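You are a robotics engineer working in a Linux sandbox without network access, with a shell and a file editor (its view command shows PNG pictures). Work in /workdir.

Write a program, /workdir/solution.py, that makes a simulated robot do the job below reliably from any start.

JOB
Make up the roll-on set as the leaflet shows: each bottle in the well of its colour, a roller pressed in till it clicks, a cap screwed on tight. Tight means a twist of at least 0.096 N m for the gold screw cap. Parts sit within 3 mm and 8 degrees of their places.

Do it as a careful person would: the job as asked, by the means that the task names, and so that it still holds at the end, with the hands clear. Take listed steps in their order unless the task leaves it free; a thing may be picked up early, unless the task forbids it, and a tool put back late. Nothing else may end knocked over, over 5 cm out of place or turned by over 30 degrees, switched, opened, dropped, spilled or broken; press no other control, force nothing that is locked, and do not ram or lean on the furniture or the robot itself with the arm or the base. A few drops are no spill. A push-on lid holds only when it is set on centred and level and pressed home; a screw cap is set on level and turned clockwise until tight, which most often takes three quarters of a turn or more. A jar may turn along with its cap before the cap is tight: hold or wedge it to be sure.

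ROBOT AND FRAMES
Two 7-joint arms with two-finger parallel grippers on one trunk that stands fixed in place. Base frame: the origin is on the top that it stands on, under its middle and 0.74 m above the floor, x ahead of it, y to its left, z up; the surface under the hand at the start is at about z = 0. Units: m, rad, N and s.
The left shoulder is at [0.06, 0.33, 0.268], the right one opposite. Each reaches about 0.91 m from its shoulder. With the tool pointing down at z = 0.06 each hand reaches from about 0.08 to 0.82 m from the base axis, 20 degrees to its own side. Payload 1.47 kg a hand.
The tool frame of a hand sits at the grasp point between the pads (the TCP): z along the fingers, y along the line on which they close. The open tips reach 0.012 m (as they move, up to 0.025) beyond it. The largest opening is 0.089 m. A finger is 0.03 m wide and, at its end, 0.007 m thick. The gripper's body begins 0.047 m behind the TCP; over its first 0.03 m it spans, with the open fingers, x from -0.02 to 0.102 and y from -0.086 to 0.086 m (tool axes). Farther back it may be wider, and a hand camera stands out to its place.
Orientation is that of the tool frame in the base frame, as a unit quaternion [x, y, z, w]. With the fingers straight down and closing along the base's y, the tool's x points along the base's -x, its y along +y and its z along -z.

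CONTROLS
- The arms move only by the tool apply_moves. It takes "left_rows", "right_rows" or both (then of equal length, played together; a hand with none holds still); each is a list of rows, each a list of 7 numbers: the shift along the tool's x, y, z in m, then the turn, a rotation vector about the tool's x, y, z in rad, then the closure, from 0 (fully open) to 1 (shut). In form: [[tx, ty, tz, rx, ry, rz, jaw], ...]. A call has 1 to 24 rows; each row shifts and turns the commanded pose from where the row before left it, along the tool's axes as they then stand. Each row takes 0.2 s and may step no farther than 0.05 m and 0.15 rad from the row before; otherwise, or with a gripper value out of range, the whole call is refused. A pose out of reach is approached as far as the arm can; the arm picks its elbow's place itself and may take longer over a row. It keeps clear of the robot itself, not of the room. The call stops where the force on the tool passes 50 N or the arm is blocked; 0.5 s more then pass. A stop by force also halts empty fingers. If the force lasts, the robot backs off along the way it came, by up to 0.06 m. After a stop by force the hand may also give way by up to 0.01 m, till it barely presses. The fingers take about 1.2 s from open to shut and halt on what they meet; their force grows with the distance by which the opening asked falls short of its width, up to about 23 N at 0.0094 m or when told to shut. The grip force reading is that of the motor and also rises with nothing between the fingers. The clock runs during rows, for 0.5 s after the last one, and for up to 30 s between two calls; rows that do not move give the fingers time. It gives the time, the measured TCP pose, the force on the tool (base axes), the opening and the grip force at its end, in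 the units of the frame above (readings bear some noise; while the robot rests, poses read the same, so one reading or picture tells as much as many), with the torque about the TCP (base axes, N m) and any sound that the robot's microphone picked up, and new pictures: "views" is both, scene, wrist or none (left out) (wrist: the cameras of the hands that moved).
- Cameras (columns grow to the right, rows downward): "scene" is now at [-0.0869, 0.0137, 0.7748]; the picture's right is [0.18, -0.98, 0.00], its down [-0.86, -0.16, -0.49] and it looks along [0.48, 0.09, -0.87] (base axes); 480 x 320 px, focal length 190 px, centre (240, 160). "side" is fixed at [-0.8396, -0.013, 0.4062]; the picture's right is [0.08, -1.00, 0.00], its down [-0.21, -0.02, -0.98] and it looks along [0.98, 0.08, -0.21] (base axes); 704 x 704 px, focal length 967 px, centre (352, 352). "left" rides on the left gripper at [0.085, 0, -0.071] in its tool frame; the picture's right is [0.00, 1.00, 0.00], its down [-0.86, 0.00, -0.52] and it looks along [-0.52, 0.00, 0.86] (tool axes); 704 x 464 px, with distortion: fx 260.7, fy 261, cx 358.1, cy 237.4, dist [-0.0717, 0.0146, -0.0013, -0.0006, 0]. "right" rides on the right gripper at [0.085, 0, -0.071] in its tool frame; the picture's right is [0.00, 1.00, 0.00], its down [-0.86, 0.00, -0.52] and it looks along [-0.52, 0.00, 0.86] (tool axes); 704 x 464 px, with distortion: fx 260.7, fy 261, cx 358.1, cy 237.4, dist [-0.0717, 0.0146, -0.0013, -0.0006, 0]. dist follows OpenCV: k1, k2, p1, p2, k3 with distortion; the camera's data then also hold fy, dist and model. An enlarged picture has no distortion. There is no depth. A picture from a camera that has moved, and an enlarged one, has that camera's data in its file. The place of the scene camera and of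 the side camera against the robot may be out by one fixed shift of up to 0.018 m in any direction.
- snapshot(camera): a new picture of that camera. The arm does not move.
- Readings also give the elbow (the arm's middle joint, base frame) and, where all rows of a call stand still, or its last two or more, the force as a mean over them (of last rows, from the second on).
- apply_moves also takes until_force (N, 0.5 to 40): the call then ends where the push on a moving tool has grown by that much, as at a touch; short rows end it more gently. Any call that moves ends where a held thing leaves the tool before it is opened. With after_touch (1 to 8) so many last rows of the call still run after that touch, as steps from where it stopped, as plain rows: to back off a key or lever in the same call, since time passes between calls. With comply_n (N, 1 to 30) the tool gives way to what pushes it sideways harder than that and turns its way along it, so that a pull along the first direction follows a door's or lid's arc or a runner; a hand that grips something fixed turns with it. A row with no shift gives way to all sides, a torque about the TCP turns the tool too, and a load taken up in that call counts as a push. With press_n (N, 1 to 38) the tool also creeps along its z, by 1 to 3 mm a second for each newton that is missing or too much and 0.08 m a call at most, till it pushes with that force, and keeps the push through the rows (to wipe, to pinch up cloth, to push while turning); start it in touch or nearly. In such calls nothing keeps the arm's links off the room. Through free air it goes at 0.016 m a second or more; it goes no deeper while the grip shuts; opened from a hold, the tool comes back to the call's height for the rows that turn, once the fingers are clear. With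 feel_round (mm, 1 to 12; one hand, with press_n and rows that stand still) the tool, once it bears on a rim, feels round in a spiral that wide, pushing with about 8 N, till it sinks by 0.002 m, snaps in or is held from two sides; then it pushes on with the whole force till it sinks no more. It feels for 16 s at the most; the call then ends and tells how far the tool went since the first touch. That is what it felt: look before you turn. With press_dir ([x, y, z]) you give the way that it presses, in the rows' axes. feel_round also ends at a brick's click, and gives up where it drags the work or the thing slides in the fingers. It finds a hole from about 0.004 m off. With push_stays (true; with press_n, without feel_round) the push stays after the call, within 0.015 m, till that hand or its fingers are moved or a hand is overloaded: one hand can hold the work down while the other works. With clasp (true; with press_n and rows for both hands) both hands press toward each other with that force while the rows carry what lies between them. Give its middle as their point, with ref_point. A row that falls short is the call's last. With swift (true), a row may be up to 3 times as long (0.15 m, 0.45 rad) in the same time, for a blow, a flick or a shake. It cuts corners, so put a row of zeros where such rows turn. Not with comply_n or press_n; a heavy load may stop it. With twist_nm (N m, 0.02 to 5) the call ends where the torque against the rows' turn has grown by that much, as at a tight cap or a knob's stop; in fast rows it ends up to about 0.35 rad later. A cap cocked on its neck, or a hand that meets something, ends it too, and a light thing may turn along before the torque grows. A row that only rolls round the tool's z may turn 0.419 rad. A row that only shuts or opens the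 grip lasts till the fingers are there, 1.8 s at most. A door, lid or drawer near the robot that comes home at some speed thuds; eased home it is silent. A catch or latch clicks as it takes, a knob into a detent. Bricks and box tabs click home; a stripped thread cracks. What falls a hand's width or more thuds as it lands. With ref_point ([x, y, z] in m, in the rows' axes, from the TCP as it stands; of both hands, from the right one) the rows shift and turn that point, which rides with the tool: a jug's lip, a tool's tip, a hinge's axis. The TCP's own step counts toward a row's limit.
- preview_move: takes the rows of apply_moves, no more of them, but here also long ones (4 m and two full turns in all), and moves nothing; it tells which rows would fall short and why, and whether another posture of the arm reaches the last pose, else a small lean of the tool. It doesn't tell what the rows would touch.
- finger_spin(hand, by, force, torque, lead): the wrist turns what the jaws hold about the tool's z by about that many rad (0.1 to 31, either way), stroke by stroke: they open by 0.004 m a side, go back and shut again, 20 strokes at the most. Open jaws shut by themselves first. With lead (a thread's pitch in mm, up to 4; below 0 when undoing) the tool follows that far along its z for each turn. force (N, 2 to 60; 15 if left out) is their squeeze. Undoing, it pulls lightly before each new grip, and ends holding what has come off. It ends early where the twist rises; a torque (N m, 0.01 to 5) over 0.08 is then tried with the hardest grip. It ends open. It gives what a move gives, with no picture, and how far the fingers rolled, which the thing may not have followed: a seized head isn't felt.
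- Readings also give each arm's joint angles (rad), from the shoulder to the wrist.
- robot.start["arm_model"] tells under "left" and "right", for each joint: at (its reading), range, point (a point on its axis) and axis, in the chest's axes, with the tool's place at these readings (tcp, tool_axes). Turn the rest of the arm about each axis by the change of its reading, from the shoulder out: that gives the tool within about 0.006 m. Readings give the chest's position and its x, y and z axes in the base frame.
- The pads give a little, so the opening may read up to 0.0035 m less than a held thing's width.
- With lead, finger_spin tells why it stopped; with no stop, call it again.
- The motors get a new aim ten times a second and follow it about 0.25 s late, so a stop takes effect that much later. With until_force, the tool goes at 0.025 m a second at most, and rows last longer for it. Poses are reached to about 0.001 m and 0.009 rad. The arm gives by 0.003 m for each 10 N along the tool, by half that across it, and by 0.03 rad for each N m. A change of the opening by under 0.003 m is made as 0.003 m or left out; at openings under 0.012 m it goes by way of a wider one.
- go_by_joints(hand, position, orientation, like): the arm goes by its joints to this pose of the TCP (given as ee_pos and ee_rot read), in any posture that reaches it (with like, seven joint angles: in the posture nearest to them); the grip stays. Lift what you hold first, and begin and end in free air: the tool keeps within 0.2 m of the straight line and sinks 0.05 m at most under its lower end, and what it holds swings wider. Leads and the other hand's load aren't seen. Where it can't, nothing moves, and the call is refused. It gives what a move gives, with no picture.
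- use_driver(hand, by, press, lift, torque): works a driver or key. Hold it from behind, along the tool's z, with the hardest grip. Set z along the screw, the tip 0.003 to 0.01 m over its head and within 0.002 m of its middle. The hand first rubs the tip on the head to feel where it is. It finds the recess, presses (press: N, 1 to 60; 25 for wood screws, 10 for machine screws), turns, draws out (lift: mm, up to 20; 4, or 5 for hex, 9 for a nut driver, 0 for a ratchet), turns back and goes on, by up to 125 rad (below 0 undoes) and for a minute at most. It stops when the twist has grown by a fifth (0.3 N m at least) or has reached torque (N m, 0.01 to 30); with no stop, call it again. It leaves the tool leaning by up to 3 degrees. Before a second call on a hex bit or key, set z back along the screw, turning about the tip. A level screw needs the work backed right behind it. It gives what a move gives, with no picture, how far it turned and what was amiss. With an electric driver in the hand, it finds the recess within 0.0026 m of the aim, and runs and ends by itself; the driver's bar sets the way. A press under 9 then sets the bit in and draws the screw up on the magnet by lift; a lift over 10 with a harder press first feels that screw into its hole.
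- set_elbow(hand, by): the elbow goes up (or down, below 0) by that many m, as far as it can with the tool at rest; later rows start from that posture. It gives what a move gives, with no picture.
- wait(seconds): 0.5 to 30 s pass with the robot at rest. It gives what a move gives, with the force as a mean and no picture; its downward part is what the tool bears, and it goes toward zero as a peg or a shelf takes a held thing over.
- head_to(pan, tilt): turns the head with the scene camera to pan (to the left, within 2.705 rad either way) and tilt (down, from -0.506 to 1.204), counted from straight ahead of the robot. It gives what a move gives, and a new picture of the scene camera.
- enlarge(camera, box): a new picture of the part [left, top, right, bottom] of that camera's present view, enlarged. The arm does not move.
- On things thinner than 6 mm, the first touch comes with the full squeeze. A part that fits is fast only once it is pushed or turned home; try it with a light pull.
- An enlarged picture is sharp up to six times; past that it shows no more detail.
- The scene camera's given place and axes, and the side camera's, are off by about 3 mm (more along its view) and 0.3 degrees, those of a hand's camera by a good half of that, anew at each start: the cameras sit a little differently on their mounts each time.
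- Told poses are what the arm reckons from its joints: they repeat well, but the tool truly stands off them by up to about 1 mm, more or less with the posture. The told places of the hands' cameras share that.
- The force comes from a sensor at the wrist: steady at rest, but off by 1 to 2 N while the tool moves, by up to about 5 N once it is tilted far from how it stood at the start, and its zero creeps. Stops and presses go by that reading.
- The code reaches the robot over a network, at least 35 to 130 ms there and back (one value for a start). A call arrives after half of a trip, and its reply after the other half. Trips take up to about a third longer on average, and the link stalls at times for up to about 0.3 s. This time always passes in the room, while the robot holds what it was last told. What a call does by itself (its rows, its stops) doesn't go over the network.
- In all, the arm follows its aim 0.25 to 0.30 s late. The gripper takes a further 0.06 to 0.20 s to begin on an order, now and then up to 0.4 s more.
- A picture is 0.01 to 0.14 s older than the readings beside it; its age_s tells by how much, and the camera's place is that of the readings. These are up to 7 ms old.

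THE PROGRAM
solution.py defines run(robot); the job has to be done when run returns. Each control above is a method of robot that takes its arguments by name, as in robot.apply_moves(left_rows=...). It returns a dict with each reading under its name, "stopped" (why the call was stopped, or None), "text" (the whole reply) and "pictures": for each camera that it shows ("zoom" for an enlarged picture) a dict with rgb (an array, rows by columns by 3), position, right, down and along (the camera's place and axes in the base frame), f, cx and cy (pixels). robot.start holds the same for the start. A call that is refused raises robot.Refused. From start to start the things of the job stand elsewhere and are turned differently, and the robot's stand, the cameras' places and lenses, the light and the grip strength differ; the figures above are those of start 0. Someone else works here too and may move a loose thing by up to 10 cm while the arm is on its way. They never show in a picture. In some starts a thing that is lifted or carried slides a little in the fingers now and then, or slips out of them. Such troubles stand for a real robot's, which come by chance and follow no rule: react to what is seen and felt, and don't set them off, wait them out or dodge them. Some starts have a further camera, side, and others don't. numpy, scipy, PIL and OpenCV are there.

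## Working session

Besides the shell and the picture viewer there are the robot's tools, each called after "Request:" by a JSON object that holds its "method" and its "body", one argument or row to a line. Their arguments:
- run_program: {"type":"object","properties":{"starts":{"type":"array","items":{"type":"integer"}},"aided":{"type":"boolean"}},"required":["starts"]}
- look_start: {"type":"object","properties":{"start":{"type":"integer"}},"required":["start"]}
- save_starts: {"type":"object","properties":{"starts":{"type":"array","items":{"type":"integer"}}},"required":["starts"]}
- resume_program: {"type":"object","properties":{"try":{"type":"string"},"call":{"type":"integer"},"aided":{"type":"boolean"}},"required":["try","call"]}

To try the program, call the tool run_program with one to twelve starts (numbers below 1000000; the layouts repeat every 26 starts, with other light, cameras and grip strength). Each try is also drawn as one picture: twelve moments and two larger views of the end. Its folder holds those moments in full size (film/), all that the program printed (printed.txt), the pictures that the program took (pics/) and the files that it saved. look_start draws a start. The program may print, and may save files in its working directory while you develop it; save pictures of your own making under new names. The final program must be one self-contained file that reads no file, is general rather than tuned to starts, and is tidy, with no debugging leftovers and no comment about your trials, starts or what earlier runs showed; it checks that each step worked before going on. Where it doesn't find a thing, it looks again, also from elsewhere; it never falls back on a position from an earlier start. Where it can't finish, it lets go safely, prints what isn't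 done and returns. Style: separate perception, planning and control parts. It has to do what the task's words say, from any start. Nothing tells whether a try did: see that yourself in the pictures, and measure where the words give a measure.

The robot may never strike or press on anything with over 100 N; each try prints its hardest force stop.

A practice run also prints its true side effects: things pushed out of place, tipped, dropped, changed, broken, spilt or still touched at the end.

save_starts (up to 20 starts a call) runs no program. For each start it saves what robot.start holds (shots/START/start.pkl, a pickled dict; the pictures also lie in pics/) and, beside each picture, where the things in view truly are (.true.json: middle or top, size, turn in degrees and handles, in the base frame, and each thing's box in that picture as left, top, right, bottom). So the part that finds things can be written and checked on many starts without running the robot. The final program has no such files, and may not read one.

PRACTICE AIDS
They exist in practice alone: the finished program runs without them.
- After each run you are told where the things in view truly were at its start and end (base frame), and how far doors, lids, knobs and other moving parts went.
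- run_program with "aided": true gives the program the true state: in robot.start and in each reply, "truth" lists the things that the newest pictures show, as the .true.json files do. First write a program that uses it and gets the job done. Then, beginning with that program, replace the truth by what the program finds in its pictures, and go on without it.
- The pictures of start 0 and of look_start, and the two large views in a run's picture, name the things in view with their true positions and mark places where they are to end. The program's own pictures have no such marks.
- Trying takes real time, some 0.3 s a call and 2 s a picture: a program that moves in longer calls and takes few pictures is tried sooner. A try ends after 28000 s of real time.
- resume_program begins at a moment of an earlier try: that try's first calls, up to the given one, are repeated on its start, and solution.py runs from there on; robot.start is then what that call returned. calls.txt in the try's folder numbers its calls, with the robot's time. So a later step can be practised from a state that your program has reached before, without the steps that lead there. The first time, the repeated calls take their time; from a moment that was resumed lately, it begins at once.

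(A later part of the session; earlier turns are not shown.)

```bash
cd /workdir && sed -n 1640,2130p solution.py
```

```text
        raise NoWay(f"there is no clear way for the {hand.side} arm")

    def bring(self, hand, posture, tool=None):
        """Take a hand to a posture, once the other one has made way."""
        other = self.other(hand)
        berth = self.planner.berth(hand.side, posture, self.postures())
        try:
            if berth is not None and berth is not other.posture:
                self.travel(other, berth)
            self.travel(hand, posture, tool)
        except NoWay:
            self.park(hand)
            self.park(other, [] if berth is None else [berth])
            self.travel(hand, posture, tool)

    def rise(self, hand):
        """Lift a hand straight up, clear of whatever may stand beside it on the table."""
        if hand.pose[2, 3] < CLEAR_HEIGHT:
            hand.slide(shifted(hand.aim, (CLEAR_HEIGHT - hand.pose[2, 3]) * Z))

    def park(self, hand, preferred=()):
        """Take a hand high above the table, if there is a way."""
        for posture in [*preferred, *self.planner.parks(hand.side)][:4]:
            if np.abs(posture - hand.posture).max() < 0.2:
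                return
            if self.room(hand).gaps(posture)[0] > 0.02:
                with contextlib.suppress(NoWay):
                    return self.travel(hand, posture)

    def turn_head(self, pan):
        """Turn the head, and its mast with it, once the hands are out of the way."""
        if abs(pan - self.planner.scene.pan) > 0.03:
            for hand in self.hands.values():
                self.park(hand)
            reply = self.robot.head_to(pan=float(pan), tilt=self.robot.start["head pan, tilt"][1])
            self.planner.scene.turn_mast(reply["head pan, tilt"][0])


# ======================================================================================
# JOB
# ======================================================================================

class Surveyor:
    """Looks the table over with the hands' cameras and keeps the scene up to date."""

    LOOKOUTS = (("left", 0.3, 0.18), ("right", 0.3, -0.12), ("left", 0.45, 0.25), ("right", 0.42, -0.02))
    STATIONS = ((0.2, 0.045, 1), (-0.18, 0.045, 1), (0.17, -0.05, -1), (-0.15, -0.05, -1))
    SPARE_STATIONS = ((0.32, 0.2, 1), (-0.03, 0.12, 1), (-0.3, -0.1, -1), (0.36, -0.1, -1), (0, 0, -1), (0.1, 0.12, -1))

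    def __init__(self, arms, planner, scene):
        self.arms, self.planner, self.scene = arms, planner, scene

    def find_board(self):
        for side, x, y in self.LOOKOUTS:
            hand = self.arms.hands[side]
            _, posture = self.planner.reach(side, [(pose((x, y, 0.34), frame(-Z, -X)), 0)], hand.posture, back=0)
            if posture is None:
                continue
            self.arms.bring(hand, posture)
            view = hand.look()
            found = find_stand(view)
            if found:
                self.scene.board, self.scene.wells = refine_stand([view], *found).pose, found[1]
                return
        raise Trouble("the stand was not found")

    def visit(self, u, v, facing, hands=None):
        """Bring a hand to a station over the board, and return it; each hand has its own end of the board."""
        board = self.scene.board
        tool = board @ pose((u, v, CLEAR_HEIGHT), frame(-Z, facing * Y))
        for hand in hands or sorted(self.arms.hands.values(), key=lambda hand: -u * to_local(board, hand.arm.shoulder)[0]):
            _, posture = self.planner.reach(hand.side, [(tool, 0)], hand.posture, back=0)
            if posture is not None:
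                self.arms.bring(hand, posture)
                return hand
        return None

    def calibrate(self, hand):
        """Learn the camera's white from the marble, and its place from the fingertips; return a view."""
        for station in sorted(self.STATIONS, key=lambda station: (-station[2], station[0] * hand.arm.shoulder[1] < 0)):
            if self.visit(*station, hands=[hand]):
                hand.camera.white = white_of(hand.look(), self.scene.board)
                offset, share = camera_offset(hand.zoom(hand.pose[:3, 3], 0.055), hand.opening)
                if share > 0.35:
                    hand.camera.offset = offset
                    return hand.look()
        raise Trouble(f"the {hand.side} camera could not be calibrated")

    def first_survey(self):
        for hand in self.arms.hands.values():
            self.arms.rise(hand)
        self.find_board()
        self.take_stock([self.calibrate(hand) for hand in self.arms.hands.values()])

    def second_survey(self):
        """Find everything anew, as it may have been moved."""
        for _ in range(2):
            views = [hand.look() for hand in (self.visit(*station) for station in self.STATIONS[:2]) if hand]
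            for view in views:
                view.screens = self.scene.fitted()
            if views and refine_stand(views, self.scene.board, self.scene.wells).share > 0.5:
                return self.take_stock(views)
            self.find_board()
        raise Trouble("the stand is not seen clearly")

    def take_stock(self, views):
        """Place the board and the leaflet by views from in front of them, then find all loose parts."""
        self.scene.board = refine_stand(views, self.scene.board, self.scene.wells).pose
        self.scene.leaflet = find_leaflet(views, self.scene.board) or self.scene.leaflet
        self.survey(list(KIND_OF_COLOUR))

    def survey(self, colours, stations=STATIONS):
        """Find the loose parts of these colours anew."""
        scene, taken, places = self.scene, [], []
        others = [part for part in scene.loose if part.colour not in colours]
        known = scene.known() + others
        for u, v, facing in stations:
            hand = self.visit(u, v, facing)
            if hand is None:
                continue
            wide, zooms, centres = hand.look(), [], []
            fresh = [wide.on_level(pixel, 0.02) for colour in colours for pixel in spots(wide, colour, scene.board, known)]
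            places = fresh + places
            for place in places:
                near = abs(to_local(scene.board, place)[0] - 1.5 * u) < 0.3 or stations is not self.STATIONS
                if near and wide.shows(wide.project(place), 8) and all(norm(place - centre) > 0.022 for centre in centres):
                    centres.append(place)
                    zooms.append(hand.zoom(place, 0.055))
            taken.append((wide, zooms))
        scene.loose = others + find_parts(colours, taken, scene.board, known)

    def loose(self, colour):
        """The loose parts of a colour; where none is known, look again, also from elsewhere."""
        for stations in (None, self.STATIONS, self.SPARE_STATIONS):
            if stations:
                self.survey([colour], stations)
            parts = [part for part in self.scene.loose if part.colour == colour]
            if parts:
                return parts
        raise Trouble(f"no {colour} {KIND_OF_COLOUR[colour].name} was found")

    def look_again(self, missing):
        """Look for a part that a close view did not show; if it then seems to be there after all, from more places."""
        self.survey([missing.colour])
        if any(norm(part.centre - missing.centre) < 0.005 for part in self.scene.loose):
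            self.survey([missing.colour], self.STATIONS + self.SPARE_STATIONS)

    def forget(self, colour):
        self.scene.loose = [part for part in self.scene.loose if part.colour != colour]


class Handler:
    """Takes parts up and turns them, by passing them on, laying them down or pushing them, until they can be fitted."""

    def __init__(self, arms, planner, scene, surveyor):
        self.arms, self.planner, self.scene, self.surveyor = arms, planner, scene, surveyor
        self.failed_picks = []

    def fetch(self, colour):
        """Return a hand that holds a part of this colour from the top."""
        for _ in range(10):
            self.empty_hands()
            pick = self.choose(colour)
            hand = self.arms.hands[pick.side]
            try:
                self.approach(hand, pick)
            except NoWay:
                self.failed_picks.append(pick)
                continue
            pick = self.confirmed(hand, pick)
            if pick and pick.use in (PUSH, ROLL):
                self.shove(hand, pick)
            elif pick:
                self.take_up(hand, pick)
                if pick.use != SHIFT:
                    return hand if pick.use == FIT else self.pass_on(hand)
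        raise Trouble(f"no {colour} {KIND_OF_COLOUR[colour].name} could be taken up")

    def choose(self, colour):
        pick = self.planner.pick_at_any_pan(self.surveyor.loose(colour), self.arms.postures(), self.failed_picks)
        if pick is None:
            raise Trouble(f"there is no room to take up a {colour} {KIND_OF_COLOUR[colour].name}")
        return pick

    def approach(self, hand, pick):
        self.arms.turn_head(pick.pan)
        hand.grip(pick.opening)
        self.arms.bring(hand, pick.posture, backed_off(pick.tool, pick.back))
        if pick.back > HOVER:
            hand.slide(backed_off(pick.tool, HOVER))

    def confirmed(self, hand, pick):
        """The pick as a close look corrects it; None if the part is gone or lies the other way round."""
        view = hand.zoom(pick.part.centre, 0.75 * pick.part.kind.length + 0.005)
        view.screens = [hand.fingers(), *self.scene.bodies(but=pick.part)]
        view.backdrops = self.scene.backdrops(pick.part.colour)
        part = refit(pick.part, view)
        if part is None:
            self.retreat(hand, pick)
            self.failed_picks.append(pick)
            self.surveyor.look_again(pick.part)
            return None
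        righted = right_way_round(part, [view], doubt=0.12) if pick.use in (FIT, PASS) else part
        self.scene.loose[self.scene.loose.index(pick.part)] = righted
        if righted is not part:
            self.retreat(hand, pick)
            return None
        return replace(pick, part=part)

    def retreat(self, hand, pick, step=0.025):
        hand.slide(backed_off(pick.tool, pick.back), step)

    def seize(self, hand, pick):
        """Come in and shut the fingers; tell whether they hold the part."""
        hand.slide(backed_off(pick.tool, 0.05))
        if hand.come_to(pick.tool) and hand.grasp(Part(pick.part.colour, inverse(pick.hold)), pick.width):
            return True
        hand.grip(pick.opening)
        self.retreat(hand, pick)
        return False

    def take_up(self, hand, pick):
        if not self.seize(hand, pick):
            self.failed_picks.append(pick)
            raise Trouble(f"the {hand.side} hand missed the {pick.part.name}")
        self.scene.loose.remove(pick.part)
        self.retreat(hand, pick, step=0.012)

    def grope(self, part):
        """Feel, twice if need be, for a part that may sit about this pose; return the hand that then holds it, or None."""
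        self.empty_hands()
        pick = self.planner.pick([part], self.arms.postures(), uses=[FIT])
        if pick is None:
            return None
        hand, pick = self.arms.hands[pick.side], replace(pick, opening=pick.opening + 0.01)
        self.approach(hand, pick)
        return hand if any(self.seize(hand, pick) for _ in range(2)) else None

    def shove(self, hand, pick):
        """Push or roll a part slowly out of a cramped place."""
        self.failed_picks.append(pick)
        if pick.use == PUSH:
            hand.slide(backed_off(pick.tool, 0.04))
            hand.touch_down(pick.tool)
            hand.slide(shifted(hand.aim, pick.shove), step=0.002, until_force=5)
        else:
            hand.slide(backed_off(pick.tool, 0.02))
            hand.slide(backed_off(pick.tool, -0.006), step=0.002, until_force=2)
            hand.wipe(pick.shove)
        hand.slide(backed_off(shifted(hand.aim, -0.003 * unit(pick.shove)), pick.back))
        hand.grip(0.04)
        self.surveyor.forget(pick.part.colour)

    def meet(self, giver, taker):
        """Bring the two hands together for a pass."""
        for give, take in self.planner.meetings_by_ease(giver.side, giver.load, self.arms.postures())[:4]:
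            with contextlib.suppress(NoWay):
                self.arms.bring(giver, give)
                return self.arms.travel(taker, take)
        raise Trouble(f"there is no place to pass the {giver.load.name} on")

    def pass_on(self, giver):
        """Pass the held part to the other hand, which takes it from the top; return that hand."""
        taker, kind = self.arms.other(giver), giver.load.kind
        taker.grip(kind.widths[2] + 0.010)
        self.meet(giver, taker)
        part, views = giver.held(), []
        for _ in range(2):
            views.append(taker.zoom(part.centre, 0.6 * kind.length + 0.008))
            views[-1].screens = [giver.fingers(), taker.fingers()]
            part = fit_held(giver.held(), giver.pose, views, spread((2.5, 1.5, 2.5), (1, 6, 1)))
            tool = min(taking_tools(giver.pose, part.pose, kind), key=lambda tool: norm(rotation_between(taker.pose, tool)))
            taker.slide(backed_off(tool, kind.length / 2 - kind.upper + 0.008))
        if not (taker.come_to(tool) and taker.grasp(Part(part.colour, inverse(tool) @ part.pose), kind.widths[0])):
            taker.grip(kind.widths[2] + 0.010)
            taker.slide(backed_off(tool, STANDOFF))
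            raise Trouble(f"the {taker.side} hand did not get the {part.name}")
        giver.release(kind.widths[2] + 0.010 - giver.opening)
        giver.slide(backed_off(giver.aim, STANDOFF))
        self.arms.park(giver)
        return taker

    def empty_hands(self):
        for hand in self.arms.hands.values():
            if hand.load is not None:
                self.lay_down(hand)

    def lay_down(self, hand):
        """Lay the held part down gently where there is room round it."""
        load = hand.load
        hanging = Part(load.colour, pose(rotation=frame(-Z, -X)) @ load.pose)
        for place in self.planner.open_places()[:24:2]:
            tools = [(yawed(resting_pose(hanging, place), yaw * DEG) @ inverse(load.pose), 0) for yaw in range(0, 360, 45)]
            tool, posture = self.planner.reach(hand.side, tools, hand.posture, hand.spheres())
            if tool is not None:
                with contextlib.suppress(NoWay):
                    self.arms.bring(hand, posture, backed_off(tool, HOVER))
                    break
        else:
            raise Trouble(f"there is no room to lay the {load.name} down")
        hand.slide(shifted(tool, 0.035 * Z))
        hand.touch_down(shifted(tool, -0.004 * Z), step=0.002)
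        hand.release(0.014)
        hand.slide(backed_off(hand.aim, HOVER))
        self.surveyor.forget(load.colour)


class Fitter:
    """Does the leaflet's three steps: seats a bottle, presses a roller in, screws a cap on."""

    SEARCH = np.array([(0, 0), (1, 0), (-1, 0), (0, 1), (0, -1), (2, 0), (-2, 0), (1.2, 1), (-1.2, -1), (1.2, -1), (-1.2, 1)])
    TIGHT, AIMED_TORQUE = 0.125, 0.14
    THREAD_ANGLE = 2 * np.pi * (CAP_LOOSE - CAP_HOME) / THREAD_PITCH

    def __init__(self, arms, planner, scene, handler):
        self.arms, self.planner, self.scene, self.handler = arms, planner, scene, handler
        self.let_go = set()

    def set_in(self, colour, oil, height, rise, rim, entered):
        """Bring a part to its place `height` over the middle of an oil's bottle; return the hand and the tool's goal.

        A part that left the hand over this place may sit in it, so the hand first feels for it there.
        """
        if (colour, oil) in self.let_go:
            self.let_go.remove((colour, oil))
            hand = self.handler.grope(Part(colour, self.scene.well(oil) @ pose(height * Z)))
            if hand:
                goal = hand.aim
                hand.sink(4)
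                return hand, goal
        hand = self.handler.fetch(colour)
        if colour == "gold":
            self.arms.park(self.arms.other(hand))
        try:
            goal = self.line_up(hand, oil, height, rise)
            self.feel_in(hand, goal, rim, entered)
        finally:
            if hand.load is None:
                self.let_go.add((colour, oil))
        return hand, goal

    def line_up(self, hand, colour, height, rise):
        """Hover over a well and look; return the tool pose that puts the held part `height` over the bottle's middle."""
        scene, kind = self.scene, hand.load.kind

        def tools(well):
            yaws = np.arange(0, 360, 30 if kind.round else 90) * DEG
            return [well @ pose(height * Z, turn(Z, yaw)) @ inverse(hand.load.pose) for yaw in yaws]

        rated = [(tool, 2 * tool[:3, 0] @ scene.board[:3, 1]) for tool in tools(scene.well(colour))]
        tool, posture = self.planner.reach(hand.side, rated, hand.posture, hand.spheres(), back=rise)
        if tool is None:
            raise Trouble(f"the {hand.side} hand cannot reach the {colour} well")
        self.arms.bring(hand, posture, backed_off(tool, rise))
        view = hand.zoom(hand.held().centre, 0.6 * kind.length + 0.008)
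        view.screens = [hand.fingers()]
        held = fit_held(hand.held(), hand.pose, [view], spread((0.5, 0.3, 2), (0.5, 1, 0.5)))
        hand.load = Part(held.colour, inverse(hand.pose) @ held.pose)
        view = hand.zoom(scene.well(colour)[:3, 3], 0.075)
        view.screens = [hand.fingers(), held, *scene.fitted()]
        found = refine_stand([view], scene.board, scene.wells, close=True)
        if sorted(found.shares)[-2] < GOOD_SHARE:
            raise Trouble("the stand is not where it was")
        well = found.pose @ inverse(scene.board) @ scene.well(colour)
        scene.board = pose(found.pose[:3, 3] * (1, 1, 0), frame(Z, found.pose[:3, 0]))
        return min(tools(pose(well[:3, 3], scene.board[:3, :3])), key=lambda other: norm(rotation_between(tool, other)))

    def feel_in(self, hand, goal, rim, entered):
        """Lower the held part until it is no more than `entered` over its goal; from a rim, try a little to the side."""
        for offset in self.SEARCH * 2.2 * MM:
            aim = goal @ pose((*offset, 0))
            hand.slide(shifted(aim, (rim + 0.012) * Z))
            hand.slide(shifted(aim, (rim - 0.002) * Z), until_force=2)
            hand.sink(4, floor=goal[2, 3] + entered)
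            if hand.height_over(goal) < -0.004:  # the part may have slid back between the fingers
                hand.sink(4)
            if hand.height_over(goal) < -0.02:
                raise Trouble(f"there is nothing under the {hand.load.name}")
            if hand.height_over(goal) < entered:
                return
            hand.slide(shifted(hand.aim, 0.012 * Z))
        raise Trouble(f"the {hand.load.name} did not go into its place")

    def leave(self, hand):
        hand.release()
        hand.slide(shifted(hand.aim, 0.06 * Z))

    def seat_bottle(self, oil):
        hand, goal = self.set_in(oil, oil, height=0, rise=0.105, rim=STAND_TOP - WELL_FLOOR, entered=0.011)
        hand.sink(6)
        if hand.height_over(goal) > 8 * MM:
            raise Trouble(f"the {oil} bottle stuck in its well")
        self.leave(hand)

    def press_roller(self, oil):
        hand, _ = self.set_in("pale", oil, height=ROLLER_HOME, rise=0.05, rim=0.0095, entered=0.0055)
        self.let_go.add(("pale", oil))
        clicked = any(hand.press(force, 6) for force in range(9, 31, 3))
        hand.slide(shifted(hand.aim, 0.004 * Z))
        self.leave(hand)
        if not clicked:
            raise Trouble(f"the roller did not click into the {oil} bottle")

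    def screw_cap(self, oil):
        hand, goal = self.set_in("gold", oil, height=CAP_LOOSE, rise=0.056, rim=0.017, entered=0.011)
        self.let_go.add(("gold", oil))
        cap = hand.load
        grip_point = to_world(goal, cap.centre) + (CAPS.upper + tip_reach(CAPS.widths[0])) * Z
        hand.release(0.010)
        hand.slide(pose(grip_point, frame(-Z, goal[:3, 0])))
        turned, tight = 0, False
        for _ in range(4):
            if tight:  # too early, so the cap sits cocked: turn it back and set it level
                turned = max(turned - hand.spin(-turned - np.pi, 0.3), 0)
                hand.grip(0)
                hand.sink(4)
            turned += hand.spin(1.2 * self.THREAD_ANGLE, self.AIMED_TORQUE)
            hand.grip(0)
            if not hand.holds(CAPS.widths[0]):
                raise Trouble(f"the cap fell off the {oil} bottle")
            tight = hand.twist(self.TIGHT)
            if tight and turned > 0.6 * self.THREAD_ANGLE:
                return self.leave(hand)
            if not tight and turned > 2 * self.THREAD_ANGLE and hand.grasp(cap, CAPS.widths[0]):
                self.let_go.remove(("gold", oil))
                raise Trouble(f"the cap did not catch the thread of the {oil} bottle")
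        raise Trouble(f"the cap did not screw tight onto the {oil} bottle")


class Job:
    """Works through the leaflet, step by step, and recovers from what goes wrong."""

    ROUNDS, TRIES, MOST_SETBACKS = 3, 2, 20

    def __init__(self, robot):
        self.hands = {side: Hand(robot, side) for side in OTHER}
        arms = {side: hand.arm for side, hand in self.hands.items()}
        self.scene = Scene(arms.values(), robot.start["head pan, tilt"][0])
        planner = Planner(arms, self.scene)
        self.arms = Arms(robot, self.hands, planner)
        self.surveyor = Surveyor(self.arms, planner, self.scene)
        self.handler = Handler(self.arms, planner, self.scene, self.surveyor)
        self.fitter = Fitter(self.arms, planner, self.scene, self.handler)
        self.steps = self.fitter.seat_bottle, self.fitter.press_roller, self.fitter.screw_cap
        self.failures, self.setbacks = (Trouble, robot.Refused, ValueError, LookupError, cv2.error), 0

    def attempt(self, action, *arguments):
        """Do something, and tell whether it worked."""
        try:
            action(*arguments)
        except self.failures as trouble:
            print(f"Setback: {trouble}")
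            self.setbacks += 1
            return False
        return True

    def do(self):
        if not any(self.attempt(self.surveyor.first_survey) for _ in range(3)):
            return
        for done, step in enumerate(self.steps):
            for _, oil, _ in itertools.product(range(self.ROUNDS), OIL_COLOURS, range(self.TRIES)):
                if self.scene.stacks[oil] == done and self.setbacks < self.MOST_SETBACKS:
                    if self.attempt(step, oil):
                        self.scene.stacks[oil] += 1
                    else:
                        self.recover()

    def recover(self):
        """Draw the hands back, lay down what they hold, and look the table over anew."""
        for hand in self.hands.values():
            self.attempt(hand.rest)
            if hand.load is None:
                self.attempt(hand.release)
            if hand.pose[2, 3] < 0.2:
                self.attempt(hand.slide, backed_off(hand.aim, 0.06))
        self.attempt(self.handler.empty_hands)
        self.attempt(self.surveyor.second_survey)

    def finish(self):
        """Leave the hands empty and clear of the table, and report."""
        self.attempt(self.handler.empty_hands)
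        for hand in self.hands.values():
            self.attempt(self.arms.park, hand)
        lacking = [f"{colour}: {', '.join(('bottle', 'roller', 'cap')[count:])}" for colour, count in self.scene.stacks.items() if count < 3]
        print(f"Not done - {'; '.join(lacking)}" if lacking else "The set is made up.")


def run(robot):
    job = Job(robot)
    job.do()
    job.finish()
```

```bash
cd /workdir && python3 -c "
from PIL import Image
p='runs/060_start1016/pics/'
ims=[Image.open(p+n).convert('RGB') for n in ('443_zoom.png','484_zoom.png','599_zoom.png','684_zoom.png')]
W=Image.new('RGB',(1300,1000))
for i,im in enumerate(ims):
    im.thumbnail((650,500)); W.paste(im,(650*(i%2),500*(i//2)))
W.save('dev/m1.png')
"; cmp solution.py runs/060_start1016/solution.py && echo same; grep -n -i -E "open\(|pickle|truth|debug|start [0-9]|trial" solution.py
```

```text
same
```

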